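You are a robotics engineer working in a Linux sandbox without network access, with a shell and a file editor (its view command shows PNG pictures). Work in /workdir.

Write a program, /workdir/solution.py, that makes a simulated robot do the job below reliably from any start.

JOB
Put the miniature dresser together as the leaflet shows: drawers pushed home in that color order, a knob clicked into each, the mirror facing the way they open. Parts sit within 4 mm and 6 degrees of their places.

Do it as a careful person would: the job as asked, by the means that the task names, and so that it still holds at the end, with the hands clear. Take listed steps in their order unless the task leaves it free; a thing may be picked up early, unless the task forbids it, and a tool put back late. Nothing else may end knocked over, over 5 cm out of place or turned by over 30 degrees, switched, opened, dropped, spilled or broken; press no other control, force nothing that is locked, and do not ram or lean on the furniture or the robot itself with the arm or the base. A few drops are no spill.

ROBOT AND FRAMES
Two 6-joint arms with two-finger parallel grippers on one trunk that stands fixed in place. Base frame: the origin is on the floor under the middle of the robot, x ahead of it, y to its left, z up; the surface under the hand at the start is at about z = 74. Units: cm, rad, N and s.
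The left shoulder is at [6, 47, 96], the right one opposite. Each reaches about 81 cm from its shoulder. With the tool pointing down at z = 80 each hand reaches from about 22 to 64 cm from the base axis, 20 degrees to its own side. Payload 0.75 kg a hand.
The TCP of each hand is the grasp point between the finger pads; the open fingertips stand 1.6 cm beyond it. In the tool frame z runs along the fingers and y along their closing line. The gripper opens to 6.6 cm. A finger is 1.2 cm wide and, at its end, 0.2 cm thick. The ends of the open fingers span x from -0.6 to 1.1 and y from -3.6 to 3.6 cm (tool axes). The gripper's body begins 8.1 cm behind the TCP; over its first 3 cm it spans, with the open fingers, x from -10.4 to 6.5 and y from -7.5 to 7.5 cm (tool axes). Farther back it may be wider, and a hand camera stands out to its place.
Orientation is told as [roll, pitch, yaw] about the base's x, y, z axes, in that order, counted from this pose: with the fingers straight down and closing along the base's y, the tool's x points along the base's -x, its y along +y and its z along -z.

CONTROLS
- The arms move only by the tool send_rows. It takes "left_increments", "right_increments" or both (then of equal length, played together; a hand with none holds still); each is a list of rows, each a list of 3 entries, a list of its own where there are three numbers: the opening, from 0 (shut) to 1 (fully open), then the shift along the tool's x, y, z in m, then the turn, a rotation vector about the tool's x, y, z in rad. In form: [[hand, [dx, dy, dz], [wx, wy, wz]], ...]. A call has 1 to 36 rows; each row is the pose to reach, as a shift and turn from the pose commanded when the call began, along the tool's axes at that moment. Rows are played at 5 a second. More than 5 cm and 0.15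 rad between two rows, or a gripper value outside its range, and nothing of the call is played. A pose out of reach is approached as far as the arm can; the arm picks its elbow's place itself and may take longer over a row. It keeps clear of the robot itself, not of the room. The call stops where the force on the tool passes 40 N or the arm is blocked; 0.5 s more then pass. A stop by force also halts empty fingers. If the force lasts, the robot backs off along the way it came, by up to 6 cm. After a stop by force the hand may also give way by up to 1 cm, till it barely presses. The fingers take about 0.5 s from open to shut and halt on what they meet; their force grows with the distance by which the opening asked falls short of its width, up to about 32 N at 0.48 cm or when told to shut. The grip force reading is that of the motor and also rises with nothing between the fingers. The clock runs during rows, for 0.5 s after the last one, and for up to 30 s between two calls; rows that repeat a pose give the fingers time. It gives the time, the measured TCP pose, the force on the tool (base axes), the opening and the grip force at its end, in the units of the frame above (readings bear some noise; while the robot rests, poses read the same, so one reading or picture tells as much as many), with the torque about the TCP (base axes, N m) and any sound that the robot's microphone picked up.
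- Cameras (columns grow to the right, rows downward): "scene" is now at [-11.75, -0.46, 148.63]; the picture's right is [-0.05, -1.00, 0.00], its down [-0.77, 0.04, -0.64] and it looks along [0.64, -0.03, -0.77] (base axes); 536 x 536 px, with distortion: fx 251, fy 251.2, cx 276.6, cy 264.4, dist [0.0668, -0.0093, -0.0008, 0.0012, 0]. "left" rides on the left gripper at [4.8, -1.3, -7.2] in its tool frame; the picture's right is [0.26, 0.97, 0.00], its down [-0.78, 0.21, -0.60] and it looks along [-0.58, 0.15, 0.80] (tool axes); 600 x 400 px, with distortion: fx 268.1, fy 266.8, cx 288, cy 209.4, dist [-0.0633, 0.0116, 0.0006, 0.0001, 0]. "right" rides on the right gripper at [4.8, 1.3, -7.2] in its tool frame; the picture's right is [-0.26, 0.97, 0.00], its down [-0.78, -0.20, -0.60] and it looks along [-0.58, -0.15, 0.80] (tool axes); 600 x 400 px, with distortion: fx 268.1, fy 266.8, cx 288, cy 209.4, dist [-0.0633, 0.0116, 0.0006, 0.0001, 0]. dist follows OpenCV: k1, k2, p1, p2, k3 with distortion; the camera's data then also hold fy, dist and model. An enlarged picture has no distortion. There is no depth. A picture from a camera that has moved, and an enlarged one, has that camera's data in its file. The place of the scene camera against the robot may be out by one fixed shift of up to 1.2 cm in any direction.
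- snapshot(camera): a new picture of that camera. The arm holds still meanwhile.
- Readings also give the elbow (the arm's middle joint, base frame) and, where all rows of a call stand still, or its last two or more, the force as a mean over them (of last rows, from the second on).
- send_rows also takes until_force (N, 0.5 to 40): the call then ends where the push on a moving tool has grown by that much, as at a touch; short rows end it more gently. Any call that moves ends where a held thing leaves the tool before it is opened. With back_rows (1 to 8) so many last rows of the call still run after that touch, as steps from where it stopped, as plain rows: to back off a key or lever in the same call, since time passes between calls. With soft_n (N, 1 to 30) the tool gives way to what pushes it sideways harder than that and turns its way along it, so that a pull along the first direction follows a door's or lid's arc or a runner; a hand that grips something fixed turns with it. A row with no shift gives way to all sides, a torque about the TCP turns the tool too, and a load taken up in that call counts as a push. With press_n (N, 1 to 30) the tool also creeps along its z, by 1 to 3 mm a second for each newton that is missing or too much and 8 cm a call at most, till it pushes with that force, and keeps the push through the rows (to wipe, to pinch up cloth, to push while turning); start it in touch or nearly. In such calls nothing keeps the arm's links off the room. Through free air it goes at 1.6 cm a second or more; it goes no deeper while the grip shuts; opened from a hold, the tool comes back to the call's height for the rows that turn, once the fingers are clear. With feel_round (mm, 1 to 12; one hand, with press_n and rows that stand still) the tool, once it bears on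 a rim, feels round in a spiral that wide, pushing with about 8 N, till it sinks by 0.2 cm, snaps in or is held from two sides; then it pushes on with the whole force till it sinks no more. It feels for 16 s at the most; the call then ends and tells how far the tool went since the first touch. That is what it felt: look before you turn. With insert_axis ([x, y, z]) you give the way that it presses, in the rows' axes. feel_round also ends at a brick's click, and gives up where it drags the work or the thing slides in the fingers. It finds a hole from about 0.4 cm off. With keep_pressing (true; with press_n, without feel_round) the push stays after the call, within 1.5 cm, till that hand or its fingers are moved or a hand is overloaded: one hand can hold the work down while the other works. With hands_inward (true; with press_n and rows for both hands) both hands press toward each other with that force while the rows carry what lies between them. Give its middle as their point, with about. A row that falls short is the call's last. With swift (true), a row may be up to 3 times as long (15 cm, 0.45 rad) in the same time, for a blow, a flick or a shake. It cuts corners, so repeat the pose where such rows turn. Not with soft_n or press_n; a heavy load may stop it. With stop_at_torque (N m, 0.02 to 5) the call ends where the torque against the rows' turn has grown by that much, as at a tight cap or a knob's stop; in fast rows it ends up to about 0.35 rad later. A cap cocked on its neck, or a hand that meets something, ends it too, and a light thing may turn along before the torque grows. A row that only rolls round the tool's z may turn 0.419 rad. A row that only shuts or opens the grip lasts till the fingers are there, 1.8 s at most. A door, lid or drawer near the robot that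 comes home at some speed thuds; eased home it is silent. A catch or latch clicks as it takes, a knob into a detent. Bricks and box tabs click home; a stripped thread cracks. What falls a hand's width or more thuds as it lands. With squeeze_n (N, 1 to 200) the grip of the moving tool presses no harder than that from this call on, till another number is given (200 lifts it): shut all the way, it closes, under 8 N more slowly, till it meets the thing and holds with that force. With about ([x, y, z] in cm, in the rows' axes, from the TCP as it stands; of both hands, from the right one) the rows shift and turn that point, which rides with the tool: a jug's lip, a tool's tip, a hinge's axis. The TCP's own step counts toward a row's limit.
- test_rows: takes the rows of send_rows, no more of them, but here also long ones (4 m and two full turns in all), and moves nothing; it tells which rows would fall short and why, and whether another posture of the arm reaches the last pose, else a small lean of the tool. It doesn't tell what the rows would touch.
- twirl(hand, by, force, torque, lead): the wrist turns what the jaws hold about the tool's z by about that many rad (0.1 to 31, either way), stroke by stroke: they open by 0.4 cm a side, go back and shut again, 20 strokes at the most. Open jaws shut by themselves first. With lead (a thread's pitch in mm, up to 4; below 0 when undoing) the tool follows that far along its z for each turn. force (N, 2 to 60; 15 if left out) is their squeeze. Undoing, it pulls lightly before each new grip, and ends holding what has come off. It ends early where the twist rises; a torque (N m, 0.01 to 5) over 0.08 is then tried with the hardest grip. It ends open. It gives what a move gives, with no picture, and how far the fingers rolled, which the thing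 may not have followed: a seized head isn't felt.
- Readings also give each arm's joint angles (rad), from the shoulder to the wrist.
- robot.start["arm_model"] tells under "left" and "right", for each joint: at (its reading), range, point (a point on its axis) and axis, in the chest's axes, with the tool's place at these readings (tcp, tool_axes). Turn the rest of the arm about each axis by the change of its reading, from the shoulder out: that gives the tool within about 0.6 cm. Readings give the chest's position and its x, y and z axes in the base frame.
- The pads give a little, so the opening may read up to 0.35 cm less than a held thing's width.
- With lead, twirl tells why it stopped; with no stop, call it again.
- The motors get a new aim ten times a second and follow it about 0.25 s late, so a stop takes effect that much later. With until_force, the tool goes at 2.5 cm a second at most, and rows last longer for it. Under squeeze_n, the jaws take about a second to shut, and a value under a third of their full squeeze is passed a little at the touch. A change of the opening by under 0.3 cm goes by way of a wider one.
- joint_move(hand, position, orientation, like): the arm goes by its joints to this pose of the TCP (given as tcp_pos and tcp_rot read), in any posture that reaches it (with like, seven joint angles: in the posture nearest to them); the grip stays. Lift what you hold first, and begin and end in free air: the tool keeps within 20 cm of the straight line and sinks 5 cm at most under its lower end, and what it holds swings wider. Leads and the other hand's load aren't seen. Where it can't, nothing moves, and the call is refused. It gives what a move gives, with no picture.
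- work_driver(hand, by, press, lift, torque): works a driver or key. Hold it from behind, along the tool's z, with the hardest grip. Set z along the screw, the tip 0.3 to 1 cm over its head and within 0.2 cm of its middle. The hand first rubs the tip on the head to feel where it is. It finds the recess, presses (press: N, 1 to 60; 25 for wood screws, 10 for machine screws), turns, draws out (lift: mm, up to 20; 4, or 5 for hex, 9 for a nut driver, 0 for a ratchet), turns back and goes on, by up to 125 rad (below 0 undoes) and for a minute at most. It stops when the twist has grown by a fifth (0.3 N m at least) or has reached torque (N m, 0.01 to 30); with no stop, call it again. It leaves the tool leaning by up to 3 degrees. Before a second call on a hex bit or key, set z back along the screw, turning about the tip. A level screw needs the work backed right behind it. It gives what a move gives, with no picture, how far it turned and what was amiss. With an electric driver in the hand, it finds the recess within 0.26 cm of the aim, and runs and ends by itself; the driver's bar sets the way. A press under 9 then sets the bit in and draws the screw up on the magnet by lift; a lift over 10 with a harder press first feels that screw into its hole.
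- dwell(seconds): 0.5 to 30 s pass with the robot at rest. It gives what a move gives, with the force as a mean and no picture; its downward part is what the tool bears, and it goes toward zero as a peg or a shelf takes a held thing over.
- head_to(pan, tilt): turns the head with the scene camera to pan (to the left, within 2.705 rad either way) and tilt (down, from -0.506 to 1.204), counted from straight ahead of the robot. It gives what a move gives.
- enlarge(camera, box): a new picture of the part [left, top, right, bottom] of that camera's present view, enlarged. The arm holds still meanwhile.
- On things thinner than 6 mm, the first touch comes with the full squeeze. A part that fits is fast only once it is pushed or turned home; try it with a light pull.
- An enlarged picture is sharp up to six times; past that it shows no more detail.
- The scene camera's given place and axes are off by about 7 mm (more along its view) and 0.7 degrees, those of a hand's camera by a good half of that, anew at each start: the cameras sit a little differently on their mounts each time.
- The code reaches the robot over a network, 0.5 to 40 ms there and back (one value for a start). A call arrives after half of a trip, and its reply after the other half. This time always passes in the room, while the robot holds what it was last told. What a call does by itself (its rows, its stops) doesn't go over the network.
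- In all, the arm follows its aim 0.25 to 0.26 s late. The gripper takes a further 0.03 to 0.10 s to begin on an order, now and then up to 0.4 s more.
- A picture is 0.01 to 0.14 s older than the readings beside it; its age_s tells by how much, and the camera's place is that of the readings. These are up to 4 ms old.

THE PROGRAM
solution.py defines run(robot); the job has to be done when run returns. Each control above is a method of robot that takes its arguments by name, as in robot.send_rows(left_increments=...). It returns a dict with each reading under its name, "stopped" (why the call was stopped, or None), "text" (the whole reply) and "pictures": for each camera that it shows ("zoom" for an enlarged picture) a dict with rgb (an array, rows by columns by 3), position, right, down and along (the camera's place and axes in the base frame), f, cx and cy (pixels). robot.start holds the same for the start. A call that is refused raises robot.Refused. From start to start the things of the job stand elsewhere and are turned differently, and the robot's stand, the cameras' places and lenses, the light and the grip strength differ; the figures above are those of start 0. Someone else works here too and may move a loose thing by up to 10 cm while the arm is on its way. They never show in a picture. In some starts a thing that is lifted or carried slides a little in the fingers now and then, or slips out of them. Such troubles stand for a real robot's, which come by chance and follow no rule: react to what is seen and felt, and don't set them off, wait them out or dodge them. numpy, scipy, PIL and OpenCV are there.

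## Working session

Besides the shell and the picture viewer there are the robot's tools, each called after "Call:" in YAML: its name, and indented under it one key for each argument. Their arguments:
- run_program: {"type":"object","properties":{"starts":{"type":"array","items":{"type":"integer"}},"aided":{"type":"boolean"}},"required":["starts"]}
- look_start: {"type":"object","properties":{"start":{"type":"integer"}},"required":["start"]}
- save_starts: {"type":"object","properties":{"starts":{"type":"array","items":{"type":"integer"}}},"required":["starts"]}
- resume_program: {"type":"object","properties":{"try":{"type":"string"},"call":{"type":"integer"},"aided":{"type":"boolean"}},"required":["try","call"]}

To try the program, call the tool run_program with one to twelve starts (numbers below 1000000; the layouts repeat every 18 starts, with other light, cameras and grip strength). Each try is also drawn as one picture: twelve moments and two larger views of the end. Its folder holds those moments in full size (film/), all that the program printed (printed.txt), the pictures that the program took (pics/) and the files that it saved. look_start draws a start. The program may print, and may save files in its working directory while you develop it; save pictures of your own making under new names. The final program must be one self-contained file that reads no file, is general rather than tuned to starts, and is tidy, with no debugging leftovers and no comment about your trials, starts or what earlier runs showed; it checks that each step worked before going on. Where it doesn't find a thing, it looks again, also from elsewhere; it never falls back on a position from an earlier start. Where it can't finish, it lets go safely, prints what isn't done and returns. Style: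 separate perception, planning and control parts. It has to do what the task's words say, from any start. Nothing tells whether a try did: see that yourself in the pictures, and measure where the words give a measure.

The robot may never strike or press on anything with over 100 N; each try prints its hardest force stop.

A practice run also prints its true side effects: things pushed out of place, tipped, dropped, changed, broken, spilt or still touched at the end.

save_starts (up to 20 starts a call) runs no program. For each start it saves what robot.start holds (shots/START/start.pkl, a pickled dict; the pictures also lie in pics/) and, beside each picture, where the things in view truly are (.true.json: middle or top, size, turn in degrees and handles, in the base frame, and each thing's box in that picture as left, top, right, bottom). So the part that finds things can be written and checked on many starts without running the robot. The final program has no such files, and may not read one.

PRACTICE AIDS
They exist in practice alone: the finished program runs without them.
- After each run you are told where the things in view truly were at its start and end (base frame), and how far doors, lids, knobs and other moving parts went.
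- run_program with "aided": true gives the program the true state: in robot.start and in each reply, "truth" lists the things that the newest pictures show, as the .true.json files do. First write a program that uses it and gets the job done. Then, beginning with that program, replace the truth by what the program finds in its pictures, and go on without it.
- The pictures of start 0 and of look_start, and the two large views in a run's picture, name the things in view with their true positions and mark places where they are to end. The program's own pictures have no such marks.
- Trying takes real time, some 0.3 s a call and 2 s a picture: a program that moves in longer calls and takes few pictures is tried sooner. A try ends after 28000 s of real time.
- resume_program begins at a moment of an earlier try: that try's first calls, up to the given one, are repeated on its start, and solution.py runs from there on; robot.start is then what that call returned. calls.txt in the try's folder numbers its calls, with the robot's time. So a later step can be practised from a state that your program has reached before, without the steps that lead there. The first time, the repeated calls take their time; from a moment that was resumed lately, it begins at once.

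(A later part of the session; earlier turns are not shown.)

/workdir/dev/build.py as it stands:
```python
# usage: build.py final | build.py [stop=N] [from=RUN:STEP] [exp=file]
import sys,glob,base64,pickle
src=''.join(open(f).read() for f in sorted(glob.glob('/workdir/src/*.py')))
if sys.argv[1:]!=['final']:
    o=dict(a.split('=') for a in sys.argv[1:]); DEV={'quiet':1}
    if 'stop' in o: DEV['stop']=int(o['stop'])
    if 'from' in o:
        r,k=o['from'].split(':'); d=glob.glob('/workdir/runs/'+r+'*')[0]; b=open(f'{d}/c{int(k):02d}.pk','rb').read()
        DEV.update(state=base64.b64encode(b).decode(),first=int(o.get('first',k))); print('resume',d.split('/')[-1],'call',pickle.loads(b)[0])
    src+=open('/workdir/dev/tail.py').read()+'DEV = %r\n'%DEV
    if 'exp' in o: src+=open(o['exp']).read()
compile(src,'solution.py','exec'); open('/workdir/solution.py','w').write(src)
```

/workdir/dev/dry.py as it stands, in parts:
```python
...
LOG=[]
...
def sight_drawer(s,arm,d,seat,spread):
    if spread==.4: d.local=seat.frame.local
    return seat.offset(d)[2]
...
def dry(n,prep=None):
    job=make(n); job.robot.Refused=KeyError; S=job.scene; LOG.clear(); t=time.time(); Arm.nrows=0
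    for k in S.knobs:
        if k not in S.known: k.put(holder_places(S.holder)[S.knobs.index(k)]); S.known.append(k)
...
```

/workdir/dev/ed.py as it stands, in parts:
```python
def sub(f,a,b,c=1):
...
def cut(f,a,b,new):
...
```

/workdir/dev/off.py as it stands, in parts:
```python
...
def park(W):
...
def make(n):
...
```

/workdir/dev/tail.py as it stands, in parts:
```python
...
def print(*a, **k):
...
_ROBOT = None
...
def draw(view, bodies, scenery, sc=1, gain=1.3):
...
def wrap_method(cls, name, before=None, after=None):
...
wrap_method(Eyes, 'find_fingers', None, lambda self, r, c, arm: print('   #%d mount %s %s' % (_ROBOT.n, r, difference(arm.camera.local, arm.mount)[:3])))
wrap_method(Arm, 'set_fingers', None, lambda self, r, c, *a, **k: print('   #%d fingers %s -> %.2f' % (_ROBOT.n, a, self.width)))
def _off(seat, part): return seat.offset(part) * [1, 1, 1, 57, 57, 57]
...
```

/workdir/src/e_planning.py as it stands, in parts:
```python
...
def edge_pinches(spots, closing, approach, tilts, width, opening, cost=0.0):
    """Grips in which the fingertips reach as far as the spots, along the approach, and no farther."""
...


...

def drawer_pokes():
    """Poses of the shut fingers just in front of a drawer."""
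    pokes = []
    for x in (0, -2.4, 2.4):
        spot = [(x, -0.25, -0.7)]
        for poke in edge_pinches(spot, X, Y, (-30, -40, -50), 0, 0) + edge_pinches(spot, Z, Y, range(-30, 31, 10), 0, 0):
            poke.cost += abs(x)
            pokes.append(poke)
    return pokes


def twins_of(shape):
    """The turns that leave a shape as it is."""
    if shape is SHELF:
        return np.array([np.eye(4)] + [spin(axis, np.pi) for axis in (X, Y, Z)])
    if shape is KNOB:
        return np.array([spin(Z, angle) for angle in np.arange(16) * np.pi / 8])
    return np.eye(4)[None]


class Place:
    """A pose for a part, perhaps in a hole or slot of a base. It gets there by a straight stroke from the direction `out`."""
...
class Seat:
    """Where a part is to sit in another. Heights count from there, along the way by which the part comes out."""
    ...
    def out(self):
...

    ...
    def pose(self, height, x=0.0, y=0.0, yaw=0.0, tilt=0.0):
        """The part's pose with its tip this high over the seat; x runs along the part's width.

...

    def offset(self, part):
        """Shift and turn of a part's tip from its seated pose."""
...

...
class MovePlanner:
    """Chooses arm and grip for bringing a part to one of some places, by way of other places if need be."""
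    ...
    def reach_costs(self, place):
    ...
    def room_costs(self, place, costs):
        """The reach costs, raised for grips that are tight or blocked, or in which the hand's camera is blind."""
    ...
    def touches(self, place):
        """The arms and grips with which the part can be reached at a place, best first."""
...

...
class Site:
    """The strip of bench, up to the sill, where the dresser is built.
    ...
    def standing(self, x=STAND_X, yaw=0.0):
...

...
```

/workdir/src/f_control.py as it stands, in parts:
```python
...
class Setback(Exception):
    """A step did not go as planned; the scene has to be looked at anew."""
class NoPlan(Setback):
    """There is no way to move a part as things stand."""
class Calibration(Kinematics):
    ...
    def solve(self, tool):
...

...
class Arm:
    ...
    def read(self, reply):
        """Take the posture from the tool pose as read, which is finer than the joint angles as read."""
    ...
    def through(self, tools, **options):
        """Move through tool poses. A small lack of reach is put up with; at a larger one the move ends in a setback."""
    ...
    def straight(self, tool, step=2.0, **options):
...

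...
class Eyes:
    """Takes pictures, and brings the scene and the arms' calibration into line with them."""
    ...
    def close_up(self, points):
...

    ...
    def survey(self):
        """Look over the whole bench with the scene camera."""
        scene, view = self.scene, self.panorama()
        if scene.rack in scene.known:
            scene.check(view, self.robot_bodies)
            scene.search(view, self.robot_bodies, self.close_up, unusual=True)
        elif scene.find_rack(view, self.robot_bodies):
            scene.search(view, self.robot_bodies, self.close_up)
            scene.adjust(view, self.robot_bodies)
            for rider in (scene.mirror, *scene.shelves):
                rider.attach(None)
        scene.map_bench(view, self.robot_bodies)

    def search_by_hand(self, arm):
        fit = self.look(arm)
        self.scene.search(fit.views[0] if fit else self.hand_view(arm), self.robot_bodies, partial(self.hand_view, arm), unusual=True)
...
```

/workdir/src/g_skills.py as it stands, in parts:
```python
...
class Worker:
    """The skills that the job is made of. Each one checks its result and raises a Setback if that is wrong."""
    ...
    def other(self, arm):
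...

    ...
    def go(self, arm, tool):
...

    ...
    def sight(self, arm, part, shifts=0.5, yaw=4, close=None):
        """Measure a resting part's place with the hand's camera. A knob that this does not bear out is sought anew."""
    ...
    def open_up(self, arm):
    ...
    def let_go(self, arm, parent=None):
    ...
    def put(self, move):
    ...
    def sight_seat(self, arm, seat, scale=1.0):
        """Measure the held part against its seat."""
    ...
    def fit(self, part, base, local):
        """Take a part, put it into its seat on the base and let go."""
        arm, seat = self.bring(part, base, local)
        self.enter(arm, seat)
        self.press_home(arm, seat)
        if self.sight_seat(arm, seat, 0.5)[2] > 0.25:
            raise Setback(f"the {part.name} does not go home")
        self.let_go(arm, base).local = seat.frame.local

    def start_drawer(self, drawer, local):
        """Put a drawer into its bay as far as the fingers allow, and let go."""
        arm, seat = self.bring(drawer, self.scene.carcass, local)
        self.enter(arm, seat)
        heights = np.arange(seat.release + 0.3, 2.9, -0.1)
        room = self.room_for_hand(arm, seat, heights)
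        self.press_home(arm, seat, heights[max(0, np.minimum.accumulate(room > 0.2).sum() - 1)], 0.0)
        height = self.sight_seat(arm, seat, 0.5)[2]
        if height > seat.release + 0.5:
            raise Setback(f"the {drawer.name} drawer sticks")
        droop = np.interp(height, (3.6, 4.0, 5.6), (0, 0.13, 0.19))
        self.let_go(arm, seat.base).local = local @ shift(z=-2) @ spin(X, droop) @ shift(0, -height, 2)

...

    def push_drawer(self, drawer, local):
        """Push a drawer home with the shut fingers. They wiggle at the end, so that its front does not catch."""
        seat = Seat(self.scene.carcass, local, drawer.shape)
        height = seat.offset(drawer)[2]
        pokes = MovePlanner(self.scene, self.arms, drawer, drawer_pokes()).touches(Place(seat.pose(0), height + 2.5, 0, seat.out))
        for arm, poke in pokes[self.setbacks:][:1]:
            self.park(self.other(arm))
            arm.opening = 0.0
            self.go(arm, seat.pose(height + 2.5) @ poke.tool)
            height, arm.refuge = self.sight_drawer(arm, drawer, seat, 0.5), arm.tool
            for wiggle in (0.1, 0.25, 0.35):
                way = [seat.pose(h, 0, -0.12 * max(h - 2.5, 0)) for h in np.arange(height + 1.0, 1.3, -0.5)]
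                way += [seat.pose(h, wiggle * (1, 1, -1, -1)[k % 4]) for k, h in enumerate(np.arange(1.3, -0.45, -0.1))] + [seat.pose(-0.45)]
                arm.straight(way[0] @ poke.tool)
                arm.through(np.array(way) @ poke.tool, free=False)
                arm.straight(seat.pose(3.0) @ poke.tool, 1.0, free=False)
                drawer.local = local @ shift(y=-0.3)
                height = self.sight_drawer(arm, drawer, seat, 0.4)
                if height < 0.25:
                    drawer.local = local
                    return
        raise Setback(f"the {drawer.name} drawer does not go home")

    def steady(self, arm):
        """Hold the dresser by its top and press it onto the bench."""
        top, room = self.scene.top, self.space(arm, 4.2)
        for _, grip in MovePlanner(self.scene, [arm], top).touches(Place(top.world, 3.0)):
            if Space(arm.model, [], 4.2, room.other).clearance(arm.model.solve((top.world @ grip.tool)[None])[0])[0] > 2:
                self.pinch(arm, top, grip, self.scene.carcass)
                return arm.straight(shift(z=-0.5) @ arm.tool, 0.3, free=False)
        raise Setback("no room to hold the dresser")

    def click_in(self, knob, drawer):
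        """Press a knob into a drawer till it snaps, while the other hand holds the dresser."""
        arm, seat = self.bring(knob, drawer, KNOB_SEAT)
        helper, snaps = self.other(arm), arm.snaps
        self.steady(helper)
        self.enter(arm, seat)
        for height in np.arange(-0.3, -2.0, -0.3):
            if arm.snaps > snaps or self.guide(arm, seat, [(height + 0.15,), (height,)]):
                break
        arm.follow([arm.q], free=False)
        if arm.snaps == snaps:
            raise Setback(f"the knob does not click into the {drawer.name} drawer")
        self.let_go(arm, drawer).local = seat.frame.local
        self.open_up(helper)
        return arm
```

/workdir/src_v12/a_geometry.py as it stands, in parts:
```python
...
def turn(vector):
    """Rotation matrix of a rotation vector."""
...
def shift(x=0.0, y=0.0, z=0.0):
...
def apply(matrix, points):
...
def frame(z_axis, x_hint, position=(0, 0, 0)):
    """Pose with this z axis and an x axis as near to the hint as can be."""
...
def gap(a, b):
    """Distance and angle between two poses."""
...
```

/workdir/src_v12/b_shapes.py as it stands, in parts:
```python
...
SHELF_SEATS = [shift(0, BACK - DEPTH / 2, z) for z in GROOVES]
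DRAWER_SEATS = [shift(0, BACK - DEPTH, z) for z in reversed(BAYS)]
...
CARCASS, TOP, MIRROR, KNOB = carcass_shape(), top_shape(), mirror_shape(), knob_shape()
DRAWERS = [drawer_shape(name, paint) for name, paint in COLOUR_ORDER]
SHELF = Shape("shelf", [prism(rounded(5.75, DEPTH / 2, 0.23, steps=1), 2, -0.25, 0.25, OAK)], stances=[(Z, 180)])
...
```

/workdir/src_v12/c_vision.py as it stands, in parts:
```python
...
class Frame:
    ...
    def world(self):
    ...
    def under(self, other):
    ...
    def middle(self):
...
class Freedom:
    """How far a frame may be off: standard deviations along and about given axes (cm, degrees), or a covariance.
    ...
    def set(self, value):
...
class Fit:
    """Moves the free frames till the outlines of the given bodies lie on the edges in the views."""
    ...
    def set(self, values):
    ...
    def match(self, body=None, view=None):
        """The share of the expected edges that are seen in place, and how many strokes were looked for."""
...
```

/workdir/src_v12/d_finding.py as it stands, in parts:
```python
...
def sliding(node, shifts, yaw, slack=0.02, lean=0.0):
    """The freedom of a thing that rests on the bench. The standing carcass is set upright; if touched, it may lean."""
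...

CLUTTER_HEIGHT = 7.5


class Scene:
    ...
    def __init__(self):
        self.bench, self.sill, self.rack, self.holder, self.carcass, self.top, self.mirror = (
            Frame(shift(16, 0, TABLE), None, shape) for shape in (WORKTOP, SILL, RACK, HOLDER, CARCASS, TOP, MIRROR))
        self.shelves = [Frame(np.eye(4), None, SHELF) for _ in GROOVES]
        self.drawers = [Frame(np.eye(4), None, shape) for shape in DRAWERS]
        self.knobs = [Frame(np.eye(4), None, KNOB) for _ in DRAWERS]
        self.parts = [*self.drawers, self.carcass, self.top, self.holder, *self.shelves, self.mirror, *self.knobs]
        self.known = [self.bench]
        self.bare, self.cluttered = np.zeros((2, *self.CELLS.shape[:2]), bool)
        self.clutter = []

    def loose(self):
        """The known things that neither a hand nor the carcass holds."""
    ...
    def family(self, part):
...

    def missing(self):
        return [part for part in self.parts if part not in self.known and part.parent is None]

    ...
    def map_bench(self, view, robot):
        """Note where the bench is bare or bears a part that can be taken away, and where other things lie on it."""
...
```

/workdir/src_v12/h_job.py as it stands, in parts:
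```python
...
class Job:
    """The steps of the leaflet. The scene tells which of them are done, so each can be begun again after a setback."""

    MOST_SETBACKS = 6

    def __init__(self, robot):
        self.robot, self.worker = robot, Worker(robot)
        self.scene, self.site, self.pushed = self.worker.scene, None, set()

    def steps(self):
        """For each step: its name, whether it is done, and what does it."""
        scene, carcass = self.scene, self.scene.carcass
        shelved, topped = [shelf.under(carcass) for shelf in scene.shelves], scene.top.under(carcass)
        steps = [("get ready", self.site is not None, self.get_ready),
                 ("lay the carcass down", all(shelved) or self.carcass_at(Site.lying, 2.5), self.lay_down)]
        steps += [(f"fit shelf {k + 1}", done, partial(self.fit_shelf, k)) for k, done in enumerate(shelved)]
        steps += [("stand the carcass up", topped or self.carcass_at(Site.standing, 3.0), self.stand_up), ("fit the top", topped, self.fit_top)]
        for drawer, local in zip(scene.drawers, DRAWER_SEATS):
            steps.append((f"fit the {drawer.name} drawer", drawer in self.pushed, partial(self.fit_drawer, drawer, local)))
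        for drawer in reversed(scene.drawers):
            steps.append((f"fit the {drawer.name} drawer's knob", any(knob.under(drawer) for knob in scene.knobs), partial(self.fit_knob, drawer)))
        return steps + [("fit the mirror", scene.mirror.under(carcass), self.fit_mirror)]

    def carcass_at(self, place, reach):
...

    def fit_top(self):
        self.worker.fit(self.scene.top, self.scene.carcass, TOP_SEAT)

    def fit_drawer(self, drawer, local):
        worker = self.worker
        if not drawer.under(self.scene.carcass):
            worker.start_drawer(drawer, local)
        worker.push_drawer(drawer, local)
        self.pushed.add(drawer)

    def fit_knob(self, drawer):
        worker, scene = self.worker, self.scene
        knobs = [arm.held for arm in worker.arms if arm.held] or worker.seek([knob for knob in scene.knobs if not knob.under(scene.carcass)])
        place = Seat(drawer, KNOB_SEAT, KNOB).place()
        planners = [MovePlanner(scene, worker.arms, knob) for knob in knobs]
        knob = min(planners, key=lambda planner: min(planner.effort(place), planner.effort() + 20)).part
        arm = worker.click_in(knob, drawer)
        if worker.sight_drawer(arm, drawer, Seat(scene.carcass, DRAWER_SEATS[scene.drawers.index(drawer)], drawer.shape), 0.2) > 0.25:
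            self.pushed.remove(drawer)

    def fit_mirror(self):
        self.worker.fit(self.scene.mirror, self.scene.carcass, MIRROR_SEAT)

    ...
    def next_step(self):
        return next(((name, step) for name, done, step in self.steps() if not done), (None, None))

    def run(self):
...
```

```bash
cd /workdir; cat > /tmp/e1.py <<'E'
exec(open('/workdir/dev/ed.py').read())
sub('d','''        self.known = [self.bench]
''','''        self.bays = dict(zip(self.shelves + self.drawers, SHELF_SEATS + DRAWER_SEATS))
        self.known = [self.bench]
''')
sub('d','''    def missing(self):
''','''    def home(self, part):
        """Whether a shelf or a drawer is all the way in the carcass."""
        return part.under(self.carcass) and gap(part.local, self.bays[part])[0] < 0.01

    def check_front(self, view, robot):
        """Note the shelves and drawers that have slid out of the standing carcass, from the top down."""
        carcass, scenery = self.carcass, self.known + robot
        Fit([view], [body for body in (carcass, self.top) if body.under(carcass)], [sliding(carcass, 0.2, 1)], scenery).solve()
        for part in sorted(filter(self.home, self.bays), key=lambda part: -part.local[2, 3]):
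            bay, best = self.bays[part], (0.0, 0.0)
            for height in (0.1, 0.6, 1.2, 1.9, 2.6, 3.3):
                part.local = bay @ shift(y=-height)
                freedom = Freedom(part, (0.05, 0.25, 0.02), (0.1, 0.1, 0.7), carcass.world)
                edges, strokes = Fit([view], self.family(part), [freedom], scenery).solve().match()
                best = max(best, (edges - 0.06 * height, bay[1, 3] - part.local[1, 3]))
                if strokes < 6 or edges > 0.85:
                    break
            part.local = bay @ shift(y=-best[1] * (strokes >= 6 and best[1] > HOME))

    def missing(self):
''')
sub('d','CLUTTER_HEIGHT = 7.5\n','CLUTTER_HEIGHT = 7.5\nHOME = 0.25  # a part that is nearer to its seat than this counts as seated\n')
sub('f','''        scene.map_bench(view, self.robot_bodies)
''','''        scene.map_bench(view, self.robot_bodies)
        if scene.carcass in scene.loose() and scene.carcass.world[2, 2] > 0.99 and any(map(scene.home, scene.bays)):
            scene.check_front(self.close_up(apply(scene.carcass.world, CARCASS.hull)), self.robot_bodies)
''')
cut('e','def drawer_pokes():','def twins_of','''def pokes_of(shape):
    """Poses of the shut fingers just in front of a shelf or a drawer."""
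    pokes = []
    for x in (0, -2.4, 2.4, -3.6, 3.6):
        spot = [(x, shape.low[1] - 0.25, 0 if shape is SHELF else -0.7)]
        upright = edge_pinches(spot, X, Y, (-30, -40, -50), 0, 0, abs(x)) if shape in DRAWERS else []
        pokes += upright + edge_pinches(spot, Z, Y, range(-30, 31, 10), 0, 0, abs(x))
    return pokes


''')
sub('g','''        if self.sight_seat(arm, seat, 0.5)[2] > 0.25:
            raise Setback(f"the {part.name} does not go home")
        self.let_go(arm, base).local = seat.frame.local
''','''        if self.sight_seat(arm, seat, 0.5)[2] > HOME:
            raise Setback(f"the {part.name} does not go home")
        self.let_go(arm, base).local = local
''')
sub('g','''    def start_drawer(self, drawer, local):
        """Put a drawer into its bay as far as the fingers allow, and let go."""
''','''    def start_drawer(self, drawer):
        """Put a drawer into its bay as far as the fingers allow, and let go."""
        local = self.scene.bays[drawer]
''')
cut('g','    def push_drawer(self','    def steady(','''    def face_front(self, part):
        """Bring the shut fingers of one hand before a shelf or a drawer that stands out."""
        seat = Seat(self.scene.carcass, self.scene.bays[part], part.shape)
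        height = seat.offset(part)[2] + 2.5
        pokes = MovePlanner(self.scene, self.arms, part, pokes_of(part.shape)).touches(Place(seat.pose(0), height, 0, seat.out))
        if not pokes:
            raise NoPlan(f"no way to push the {part.name}")
        arm, poke = pokes[self.setbacks % len(pokes)]
        self.park(self.other(arm))
        arm.opening = 0.0
        self.go(arm, seat.pose(height) @ poke.tool)
        arm.refuge = arm.tool
        return arm, poke, seat

    def shove(self, arm, poke, seat, height, wiggle):
        """Push a part in from this height, with a wiggle at the end so that its front does not catch.

        The dresser leans a little under the push. It is let back slowly, so that nothing in it slides out.
        """
        way = [seat.pose(h, 0, -0.12 * max(h - 2.5, 0)) for h in np.arange(height + 1.0, 1.3, -0.5)]
        way += [seat.pose(h, wiggle * (1, 1, -1, -1)[k % 4]) for k, h in enumerate(np.arange(1.3, -0.45, -0.1))]
        way += [seat.pose(h) for h in np.r_[-0.45, np.arange(-0.45, 1.3, 0.1), 1.6, 2.2, 3.0]]
        arm.straight(way[0] @ poke.tool)
        arm.through(np.array(way) @ poke.tool, free=False)

    def push_shelf(self, shelf):
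        """Push a shelf back that has slid out. The next survey shows whether that is enough."""
        arm, poke, seat = self.face_front(shelf)
        self.sight(arm, seat.base, 0.3, 2, apply(seat.base.world, CARCASS.hull))
        self.shove(arm, poke, seat, seat.offset(shelf)[2], 0.0)
        shelf.local = seat.frame.local

    def push_drawer(self, drawer):
        arm, poke, seat = self.face_front(drawer)
        height = self.sight_drawer(arm, drawer, seat, 0.5)
        for wiggle in (0.1, 0.25, 0.35):
            self.shove(arm, poke, seat, height, wiggle)
            drawer.local = seat.frame.local @ shift(y=-0.3)
            height = self.sight_drawer(arm, drawer, seat, 0.4)
            if height < HOME:
                drawer.local = seat.frame.local
                return
        raise Setback(f"the {drawer.name} drawer does not go home")

''')
sub('g','''        self.open_up(helper)
        return arm
''','''        self.open_up(helper)
''')
sub('h','''    MOST_SETBACKS = 6
''','''    MOST_SETBACKS, MOST_ROUNDS = 6, 4
''')
sub('h','self.scene, self.site, self.pushed = self.worker.scene, None, set()','self.scene, self.site, self.rounds = self.worker.scene, None, []')
cut('h','        steps += [("stand the carcass up"','        for drawer in reversed','''        steps.append(("stand the carcass up", topped or self.carcass_at(Site.standing, 3.0), self.stand_up))
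        steps += [(f"push shelf {k + 1} home", scene.home(shelf), partial(self.worker.push_shelf, shelf)) for k, shelf in enumerate(scene.shelves)]
        steps.append(("fit the top", topped, self.fit_top))
        steps += [(f"fit the {drawer.name} drawer", scene.home(drawer), partial(self.fit_drawer, drawer)) for drawer in scene.drawers]
''')
cut('h','    def fit_drawer(','    def fit_knob','''    def fit_drawer(self, drawer):
        if not drawer.under(self.scene.carcass):
            self.worker.start_drawer(drawer)
        self.worker.push_drawer(drawer)

''')
cut('h','        arm = worker.click_in','    def fit_mirror','''        worker.click_in(knob, drawer)

''')
sub('h','''                step()
''','''                step()
                self.rounds.append(name)
''')
sub('h','''        return next(((name, step) for name, done, step in self.steps() if not done), (None, None))
''','''        """The first step that is not done. One that has come undone again and again is passed over."""
        return next(((name, step) for name, done, step in self.steps() if not done and self.rounds.count(name) < self.MOST_ROUNDS), (None, None))
''')
sub('t','''wrap_method(Arm, 'set_fingers',''','''def _front_after(self, r, c, view, robot):
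    print('   #%d front %s' % (_ROBOT.n, ['%s %.2f' % (p.name, b[1, 3] - p.local[1, 3]) for p, b in self.bays.items() if p.under(self.carcass) and not self.home(p)]))
    cv2.imwrite('f%04d.jpg' % _ROBOT.n, draw(view, self.family(self.carcass), self.known + robot))
wrap_method(Scene, 'check_front', None, _front_after)
wrap_method(Arm, 'set_fingers',''')
E
python /tmp/e1.py; grep -n "pushed\|drawer_pokes\|push_drawer\|start_drawer" src/* dev/dry.py dev/fuzz.py dev/off.py; cat dev/dry.py dev/off.py
```

```text
src/g_skills.py:380:    def start_drawer(self, drawer):
src/g_skills.py:434:    def push_drawer(self, drawer):
src/h_job.py:89:            self.worker.start_drawer(drawer)
src/h_job.py:90:        self.worker.push_drawer(drawer)
# dry run of the real Job on true layouts with a perfect robot and no cameras
exec(open('/workdir/dev/off.py').read())
LOG=[]
def play(self,aims,**k):
    rows,aims=self.rows(aims); self.q=aims[-1].copy(); self.aim=self.q.copy(); Arm.nrows+=len(rows)
    bad=~np.isfinite(strain(self.model,np.array(aims)))
    if bad.any(): LOG.append('!strain(%s)'%sys._getframe(3).f_code.co_name)
    if self.opening>0 or self.grip is None: self.width=self.opening
    if self.held is not None and self.held.shape is KNOB and self.held.world[2,3]>79 and sys._getframe(4).f_code.co_name=='click_in': self.snaps+=1
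    self.place_frames()
Arm.nrows=0; Arm.play=play; Servos.lag=lambda s,q,w:np.zeros(6); Servos.learn=lambda *a:None; Arm.synchronise=lambda s:None
def fingers(self,o,squeeze=200):
    self.opening=o; self.width=sys._getframe(1).f_locals['grip'].width if o==0 else o; self.place_frames()
Arm.set_fingers=fingers
Eyes.look=lambda *a,**k:True; Eyes.survey=lambda s:None; Eyes.search_by_hand=lambda *a:None; Eyes.face_bench=lambda s:None
Worker.get_ready=lambda s:setattr(s.eyes,"camera",Frame(shift(-11,0,148))); Worker.calibrate=lambda s,a:None
sd=Worker.sight_drawer
def sight_drawer(s,arm,d,seat,spread):
    if spread==.4: d.local=seat.frame.local
    return seat.offset(d)[2]
Worker.sight_drawer=sight_drawer
pl=Worker.plan
def GK(g): return {3.8:'',4.0:'s',4.1:'p',.4:'w%.1f'%apply(g.tool,PINCH)[2]}.get(g.width,'?')
def plan(s,part,*a,**k):
    t=time.time(); m=pl(s,part,*a,**k); dt=time.time()-t
    LOG.append(part.name[:2]+m.arm.side[0].upper()+(GK(m.grip) if part.shape in DRAWERS else '')+('' if m.last else '*')+('(%.0fs)'%dt if dt>8 else '')); return m
Worker.plan=plan
def dry(n,prep=None):
    job=make(n); job.robot.Refused=KeyError; S=job.scene; LOG.clear(); t=time.time(); Arm.nrows=0
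    for k in S.knobs:
        if k not in S.known: k.put(holder_places(S.holder)[S.knobs.index(k)]); S.known.append(k)
    if prep: prep(job)
    job.MOST_SETBACKS=1; job.run()
    print(n,'site',job.site.x,job.site.y,' '.join(LOG),'rows',Arm.nrows,'%.0fs'%(time.time()-t),flush=True)
    return job
if __name__=='__main__':
    for n in map(int,sys.argv[1:]): dry(n)
# offline planning on true layouts
exec(open('/workdir/dev/ld.py').read())
import copy
def truth_of(s):
    L=[t for f in sorted(glob.glob(f'/workdir/shots/{s}/pics/*.true.json')) for t in json.load(open(f))['things']]
    p=f'/workdir/runs/006_start{s}/survey.pkl'; out=[]
    if os.path.exists(p):
        t=pickle.load(open(p,'rb'))['truth']; L+=t if isinstance(t,list) else t['things']
    for t in L:
        if not any(u['name']==t['name'] and np.linalg.norm(np.array(u['centre'])-t['centre'])<1 for u in out): out.append(t)
    return out
class Fake:
    def __init__(s,n): s.start=pickle.load(open(f'/workdir/shots/{n}/start.pkl','rb'))
def park(W):
    for a in W.arms:
        a.q=a.motors.solve(pose(TOOL_DOWN,np.multiply(W.PARK,(1,-a.motors.sign,1))))[0]; a.aim=a.q.copy(); a.place_frames()
def make(n):
    job=Job(Fake(n)); S=job.scene; park(job.worker); knobs=iter(S.knobs)
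    for t in truth_of(n):
        nm=t['name']; c=np.array(t['centre']); R=turn(Z*np.radians(t.get('yaw',0)))
        b=None
        if 'miniature' in nm:
            b=S.carcass
            if t['tilt']>45: R=R@turn(-X*np.radians(t['tilt']))
        elif 'dresser top' in nm: b=S.top
        elif 'drawer' in nm: b=[d for d in S.drawers if d.name in nm][0]; R=R@turn(-X*np.pi/2)
        elif 'copper knob' in nm:
            b=next(knobs)
            if t['tilt']>170: R=R@turn(X*np.pi)
            elif t['tilt']>20: R=resting(KNOB,KNOB.stances[2][0],np.radians(t['yaw']),c)[:3,:3]
        elif 'mirror' in nm:
            b=S.mirror; S.rack.put(shift(c[0]+8.88,c[1],74)); S.holder.put(shift(c[0]+1.03,c[1]-14.5,74)); S.sill.put(shift(c[0]+8.88+14.6,c[1],74)); S.bench.put(shift(c[0]+8.88-20.5,0,74))
            for s,x in zip(S.shelves,RACK_SLOTS[1:]): s.put(S.rack.world@shift(x,0,.2+DEPTH/2)@spin(Z,-np.pi/2)@spin(X,-np.pi/2))
            S.known+=[S.rack,S.holder,S.sill,*S.shelves]
        if b: b.put(pose(R,c-R@b.shape.centre)); S.known.append(b)
    r=S.rack.world[:3,3]; C=S.CELLS
    S.bare=(C[...,0]>r[0]-19.8)&(C[...,0]<r[0]+15)&(C[...,1]>r[1]-25)&(Obstacles([S.rack,S.holder]).distance(np.insert(C,2,74.5,-1))>.8)
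    S.clutter=[Frame(shift(r[0]+x,r[1]+y,74),None,Shape('clutter',[block((0,a),(0,b),(0,7.5),UNKNOWN)])) for x,y,a,b in ((-10,53,8,25),(1,57,11,22))]
    return job
```

```bash
cd /workdir; cat > /tmp/e1.py <<'E'
exec(open('/workdir/dev/ed.py').read())
sub('d','return part.under(self.carcass) and gap(part.local, self.bays[part])[0] < 0.01','return part.under(self.carcass) and self.bays[part][1, 3] - part.local[1, 3] < HOME')
E
python /tmp/e1.py
cat > dev/t99.py <<'E'
import sys
_a=sys.argv; __name__='x'
exec(open('/workdir/dev/dry.py').read())
Worker.sight=lambda *a,**k:None
ff=Worker.face_front
def face(s,p):
    r=ff(s,p); t=r[2].pose(0)@r[1].tool; LOG.append('\n  push %s z%.0f %s at %s along %s cam %s'%(p.name,p.middle[2],r[0].side[0],t[:3,3].round(1),t[:3,2].round(2),t[:3,0].round(1))); return r
Worker.face_front=face
done=set()
def survey(E):
    S=E.scene
    for key,cond in (('up',S.carcass.world[2,2]>.99 and all(s.under(S.carcass) for s in S.shelves) and abs(S.carcass.world[0,3]-45.5)<1.5),('end',S.mirror.under(S.carcass))):
        if cond and (id(S),key) not in done:
            done.add((id(S),key))
            for p,b in S.bays.items():
                if S.home(p): p.local=b@shift(y=-.6)
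Eyes.survey=survey
for n in map(int,_a[1:]): dry(n)
E
(OMP_NUM_THREADS=1 python dev/t99.py 1 > /tmp/o1 2>&1 & OMP_NUM_THREADS=1 python dev/t99.py 8 > /tmp/o2 2>&1; wait); cat /tmp/o1 /tmp/o2
```

```text
push shelf 1 home: no way to push the shelf
push shelf 1 home: no way to push the shelf
Not done: push shelf 1 home; push shelf 2 home; push shelf 3 home; fit the top; fit the cream drawer; fit the green drawer; fit the teal drawer; fit the blue drawer; fit the blue drawer's knob; fit the teal drawer's knob; fit the green drawer's knob; fit the cream drawer's knob; fit the mirror
1 site 21.0 -3.0 knR caR shR shR shR caR rows 770 13s
push shelf 1 home: no way to push the shelf
push shelf 1 home: no way to push the shelf
Not done: push shelf 1 home; push shelf 2 home; push shelf 3 home; fit the top; fit the cream drawer; fit the green drawer; fit the teal drawer; fit the blue drawer; fit the blue drawer's knob; fit the teal drawer's knob; fit the green drawer's knob; fit the cream drawer's knob; fit the mirror
8 site 21.0 -3.0 knR knR knR caR shR shR shR caR rows 980 29s
```

```bash
cd /workdir; cat > dev/t100.py <<'E'
exec(open('/workdir/dev/off.py').read())
job=make(1); S=job.scene; W=job.worker
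S.known=[b for b in S.known if b not in S.drawers+S.knobs]
S.carcass.put(Site(21,-3).standing())
for s in S.shelves: s.parent=S.carcass; s.local=S.bays[s]@shift(y=-.6)
for part in S.shelves:
    seat=Seat(S.carcass,S.bays[part],part.shape)
    P=MovePlanner(S,W.arms,part,pokes_of(part.shape)); print(len(P.grips),len(pokes_of(part.shape)))
    pl=Place(seat.pose(0),3.1,0,seat.out)
    c=P.reach_costs(pl); print(c[...,0].round(1)); print(P.room_costs(pl,c)[...,0].round(1))
E
OMP_NUM_THREADS=1 python dev/t100.py
```

```text
70 70
[[inf inf inf inf inf inf inf inf inf inf inf inf inf inf inf inf inf inf inf inf inf inf inf inf inf inf inf inf inf inf inf inf inf inf inf inf inf inf inf inf inf
  inf inf inf inf inf inf inf inf inf inf inf inf inf inf inf inf inf inf inf inf inf inf inf inf inf inf inf inf inf]
 [inf inf inf inf inf inf inf inf inf inf inf inf inf inf inf inf inf inf inf inf inf inf inf inf inf inf inf inf inf inf inf inf inf inf inf inf inf inf inf inf inf
  inf inf inf inf inf inf inf inf inf inf inf inf inf inf inf inf inf inf inf inf inf inf inf inf inf inf inf inf inf]]
[[inf inf inf inf inf inf inf inf inf inf inf inf inf inf inf inf inf inf inf inf inf inf inf inf inf inf inf inf inf inf inf inf inf inf inf inf inf inf inf inf inf
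  inf inf inf inf inf inf inf inf inf inf inf inf inf inf inf inf inf inf inf inf inf inf inf inf inf inf inf inf inf]
 [inf inf inf inf inf inf inf inf inf inf inf inf inf inf inf inf inf inf inf inf inf inf inf inf inf inf inf inf inf inf inf inf inf inf inf inf inf inf inf inf inf
  inf inf inf inf inf inf inf inf inf inf inf inf inf inf inf inf inf inf inf inf inf inf inf inf inf inf inf inf inf]]
70 70
[[0.6 0.7 inf inf inf inf inf inf inf inf inf inf inf inf 0.6 0.7 inf inf inf inf inf inf inf inf inf inf inf inf 0.6 0.7 inf inf inf inf inf inf inf inf inf inf inf
  inf 0.7 0.7 inf inf inf inf inf inf inf inf inf inf inf inf 0.6 0.7 inf inf inf inf inf inf inf inf inf inf inf inf]
 [inf inf inf inf inf inf inf inf inf inf inf inf 0.8 0.7 inf inf inf inf inf inf inf inf inf inf inf inf 0.7 0.7 inf inf inf inf inf inf inf inf inf inf inf inf 0.9
  0.8 inf inf inf inf inf inf inf inf inf inf inf inf 0.7 0.6 2.9 2.9 inf inf inf inf inf inf inf inf inf inf 1.  0.9]]
[[3.  3.2 inf inf inf inf inf inf inf inf inf inf inf inf 3.  3.3 inf inf inf inf inf inf inf inf inf inf inf inf 2.9 3.2 inf inf inf inf inf inf inf inf inf inf inf
  inf 3.  3.3 inf inf inf inf inf inf inf inf inf inf inf inf 2.9 3.2 inf inf inf inf inf inf inf inf inf inf inf inf]
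 [inf inf inf inf inf inf inf inf inf inf inf inf 3.4 3.1 inf inf inf inf inf inf inf inf inf inf inf inf 3.3 3.  inf inf inf inf inf inf inf inf inf inf inf inf 3.5
  3.2 inf inf inf inf inf inf inf inf inf inf inf inf 3.3 3.  5.2 5.4 inf inf inf inf inf inf inf inf inf inf 3.5 3.3]]
70 70
[[0.1 0.1 0.1 0.1 0.2 0.2 0.4 0.4 1.5 1.3 inf inf inf inf 0.2 0.2 0.1 0.1 0.1 0.1 0.2 0.2 0.8 0.6 inf 3.2 inf inf 0.1 0.1 0.1 0.1 0.3 0.3 0.7 0.8 3.6 inf inf inf inf
  inf 0.2 0.2 0.1 0.1 0.1 0.1 0.2 0.2 0.6 0.4 inf 1.9 inf inf 0.1 0.1 0.2 0.2 0.3 0.4 1.1 1.2 inf inf inf inf inf inf]
 [inf inf 0.9 1.5 0.3 0.3 0.1 0.1 0.1 0.1 0.2 0.2 0.3 0.3 inf inf 1.9 inf 0.4 0.6 0.2 0.2 0.1 0.1 0.1 0.1 0.2 0.2 1.9 inf 0.5 0.8 0.2 0.2 0.1 0.1 0.1 0.2 0.2 0.3 0.4
  0.4 inf inf 3.1 inf 0.6 0.8 0.2 0.2 0.1 0.1 0.1 0.1 0.2 0.2 1.3 inf 0.4 0.6 0.1 0.2 0.1 0.1 0.2 0.2 0.3 0.3 0.5 0.5]]
[[0.2 0.2 0.1 0.1 0.2 0.2 0.4 0.5 1.6 1.4 inf inf inf inf 0.3 0.3 0.2 0.2 0.2 0.2 0.3 0.3 0.8 0.7 inf 3.2 inf inf 0.2 0.2 0.2 0.2 0.3 0.3 0.8 0.9 3.7 inf inf inf inf
  inf 0.5 0.5 0.4 0.3 0.3 0.3 0.4 0.4 0.8 0.6 inf 2.1 inf inf 0.2 0.2 0.3 0.3 0.5 0.6 1.3 1.4 inf inf inf inf inf inf]
 [inf inf 0.9 1.6 0.3 0.4 0.2 0.2 0.2 0.2 0.2 0.2 0.3 0.4 inf inf 2.  inf 0.5 0.6 0.2 0.2 0.2 0.2 0.2 0.2 0.3 0.3 2.  inf 0.6 0.9 0.2 0.3 0.2 0.2 0.2 0.2 0.3 0.3 0.5
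  0.6 inf inf 3.4 inf 0.8 1.  0.4 0.4 0.3 0.3 0.3 0.3 0.3 0.3 1.5 inf 0.6 0.8 0.3 0.4 0.3 0.3 0.4 0.4 0.5 0.6 0.7 0.9]]
```

```bash
cd /workdir; cat > /tmp/e1.py <<'E'
exec(open('/workdir/dev/ed.py').read())
cut('e','def pokes_of(','def twins_of','''def pokes_of(shape):
    """Poses of the shut fingers just in front of a shelf or a drawer."""
    pokes = []
    for x in (0, -2.4, 2.4, -3.6, 3.6):
        spot = [(x, shape.low[1] - 0.25, 0.05 if shape is SHELF else -0.7)]
        pokes += edge_pinches(spot, Z, Y, range(-30, 31, 10), 0, 0, abs(x))
        if shape is SHELF:
            for down in turn(X * -0.4), turn(X * -0.6):
                pokes += edge_pinches(spot, down @ Z, down @ Y, range(-30, 31, 10), 0, 0, abs(x) + 0.5)
        else:
            pokes += edge_pinches(spot, X, Y, (-30, -40, -50), 0, 0, abs(x))
    return pokes


''')
E
python /tmp/e1.py
(OMP_NUM_THREADS=1 python dev/t99.py 1 > /tmp/o1 2>&1 & OMP_NUM_THREADS=1 python dev/t99.py 8 > /tmp/o2 2>&1; wait); cat /tmp/o1 /tmp/o2
```

```text
push shelf 1 home: no way to push the shelf
push shelf 1 home: no way to push the shelf
Not done: push shelf 1 home; push shelf 2 home; push shelf 3 home; fit the cream drawer; fit the green drawer; fit the teal drawer; fit the blue drawer
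1 site 21.0 -3.0 knR caR shR shR shR caR 
  push shelf z83 r at [39.3 -2.7 83.8] along [ 0.83 -0.   -0.56] cam [ 0. -1.  0.] 
  push shelf z88 r at [39.1 -2.4 88.2] along [ 0.91 -0.17 -0.38] cam [-0.2 -1.   0.1] 
  push shelf z92 r at [39.  -2.4 92.2] along [ 0.98 -0.17  0.  ] cam [-0.2 -1.   0. ] toR* toR crLp* crL 
  push cream z94 l at [39.  -2.4 93.7] along [ 0.98 -0.17  0.  ] cam [-0.2 -1.   0. ] grL 
  push green z90 l at [39.1 -2.1 89. ] along [ 0.94 -0.34  0.  ] cam [-0.3 -0.9  0. ] teLw0.5 
  push teal z85 r at [39.1 -3.  85.4] along [ 0.87  0.   -0.5 ] cam [-0.5 -0.  -0.9] blL* blLw0.5 
  push blue z80 l at [39.3 -3.  80.9] along [ 0.77  0.   -0.64] cam [-0.6 -0.  -0.8] knR knR knR knR miR rows 3106 46s
push shelf 1 home: no way to push the shelf
push shelf 1 home: no way to push the shelf
Not done: push shelf 1 home; push shelf 2 home; push shelf 3 home; fit the cream drawer; fit the green drawer; fit the teal drawer; fit the blue drawer
8 site 21.0 -3.0 knR knR knR caR shR shR shR caR 
  push shelf z83 r at [39.3 -2.7 83.8] along [ 0.83 -0.   -0.56] cam [ 0. -1.  0.] 
  push shelf z88 r at [39.1 -2.4 88.2] along [ 0.91 -0.17 -0.38] cam [-0.2 -1.   0.1] 
  push shelf z92 r at [39.  -2.4 92.2] along [ 0.98 -0.17  0.  ] cam [-0.2 -1.   0. ] toR* toR crL 
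  push cream z94 l at [38.8 -2.8 93.7] along [ 0.94 -0.34  0.  ] cam [0.3 0.9 0. ] grL 
  push green z90 l at [39.1 -2.1 89. ] along [ 0.94 -0.34  0.  ] cam [-0.3 -0.9  0. ] teL* teLw0.5 
  push teal z85 l at [39.1 -3.  85.4] along [ 0.87  0.   -0.5 ] cam [-0.5 -0.  -0.9] blL* blLw0.5 
  push blue z80 l at [39.3 -3.  80.9] along [ 0.77  0.   -0.64] cam [-0.6 -0.  -0.8] knR knR knR knR miR rows 3145 72s
```

```bash
cd /workdir; cat > /tmp/e1.py <<'E'
exec(open('/workdir/dev/ed.py').read())
sub('g','''        pokes = MovePlanner(self.scene, self.arms, part, pokes_of(part.shape)).touches(Place(seat.pose(0), height, 0, seat.out))
''','''        planner = MovePlanner(self.scene, self.arms, part, pokes_of(part.shape))
        planner.others = [body for body in planner.others if body not in self.scene.bays or not body.under(seat.base)]
        pokes = planner.touches(Place(seat.pose(0), height, 0, seat.out))
''')
sub('h','partial(self.worker.push_shelf, shelf)','partial(self.push_shelf, shelf)')
sub('h','''    def fit_top(self):
''','''    def push_shelf(self, shelf):
        with suppress(NoPlan):
            self.worker.push_shelf(shelf)

    def fit_top(self):
''')
E
python /tmp/e1.py
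(OMP_NUM_THREADS=1 python dev/t99.py 1 > /tmp/o1 2>&1 & OMP_NUM_THREADS=1 python dev/t99.py 8 > /tmp/o2 2>&1; wait); cat /tmp/o1 /tmp/o2
```

```text
The dresser is together.
1 site 21.0 -3.0 knR caR shR shR shR caR 
  push shelf z83 r at [39.3 -2.7 83.8] along [ 0.83 -0.   -0.56] cam [ 0. -1.  0.] 
  push shelf z88 r at [39.1 -2.4 88.2] along [ 0.91 -0.17 -0.38] cam [-0.2 -1.   0.1] 
  push shelf z92 r at [39.  -2.4 92.2] along [ 0.98 -0.17  0.  ] cam [-0.2 -1.   0. ] toR* toR crLp* crL 
  push cream z94 l at [39.  -2.4 93.7] along [ 0.98 -0.17  0.  ] cam [-0.2 -1.   0. ] grL 
  push green z90 l at [39.1 -2.1 89. ] along [ 0.94 -0.34  0.  ] cam [-0.3 -0.9  0. ] teLw0.5 
  push teal z85 r at [39.1 -3.  85.4] along [ 0.87  0.   -0.5 ] cam [-0.5 -0.  -0.9] blL* blLw0.5 
  push blue z80 l at [39.3 -3.  80.9] along [ 0.77  0.   -0.64] cam [-0.6 -0.  -0.8] knR knR knR knR miR 
  push shelf z83 r at [39.1 -6.  83.5] along [ 0.91  0.17 -0.38] cam [-0.2  1.   0.1] 
  push shelf z88 r at [39.1  0.  88.2] along [ 0.91 -0.17 -0.38] cam [-0.2 -1.   0.1] 
  push shelf z92 r at [39.  -2.4 92.2] along [ 0.98 -0.17  0.  ] cam [-0.2 -1.   0. ] 
  push cream z94 r at [39.  -4.8 93.7] along [ 0.98 -0.17  0.  ] cam [-0.2 -1.   0. ] 
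  push green z90 r at [39.1 -5.4 90.1] along [ 0.87  0.   -0.5 ] cam [-0.5 -0.  -0.9] 
  push teal z85 r at [39.1 -5.4 85.4] along [ 0.87  0.   -0.5 ] cam [-0.5 -0.  -0.9] 
  push blue z80 r at [39.1 -5.4 80.7] along [ 0.87  0.   -0.5 ] cam [-0.5 -0.  -0.9] rows 3772 44s
The dresser is together.
8 site 21.0 -3.0 knR knR knR caR shR shR shR caR 
  push shelf z83 r at [39.3 -2.7 83.8] along [ 0.83 -0.   -0.56] cam [ 0. -1.  0.] 
  push shelf z88 r at [39.1 -2.4 88.2] along [ 0.91 -0.17 -0.38] cam [-0.2 -1.   0.1] 
  push shelf z92 r at [39.  -2.4 92.2] along [ 0.98 -0.17  0.  ] cam [-0.2 -1.   0. ] toR* toR crL 
  push cream z94 l at [38.8 -2.8 93.7] along [ 0.94 -0.34  0.  ] cam [0.3 0.9 0. ] grL 
  push green z90 l at [39.1 -2.1 89. ] along [ 0.94 -0.34  0.  ] cam [-0.3 -0.9  0. ] teL* teLw0.5 
  push teal z85 l at [39.1 -3.  85.4] along [ 0.87  0.   -0.5 ] cam [-0.5 -0.  -0.9] blL* blLw0.5 
  push blue z80 l at [39.3 -3.  80.9] along [ 0.77  0.   -0.64] cam [-0.6 -0.  -0.8] knR knR knR knR miR 
  push shelf z83 r at [39.1 -6.  83.5] along [ 0.91  0.17 -0.38] cam [-0.2  1.   0.1] 
  push shelf z88 r at [39.1  0.  88.2] along [ 0.91 -0.17 -0.38] cam [-0.2 -1.   0.1] 
  push shelf z92 r at [39.  -2.4 92.2] along [ 0.98 -0.17  0.  ] cam [-0.2 -1.   0. ] 
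  push cream z94 r at [39.  -4.8 93.7] along [ 0.98 -0.17  0.  ] cam [-0.2 -1.   0. ] 
  push green z90 r at [39.1 -5.4 90.1] along [ 0.87  0.   -0.5 ] cam [-0.5 -0.  -0.9] 
  push teal z85 r at [39.1 -5.4 85.4] along [ 0.87  0.   -0.5 ] cam [-0.5 -0.  -0.9] 
  push blue z80 r at [39.1 -5.4 80.7] along [ 0.87  0.   -0.5 ] cam [-0.5 -0.  -0.9] rows 3811 64s
```

```bash
cd /workdir; rm -rf src_v13; cp -r src src_v13; python dev/build.py
```

```text
(no output)
```

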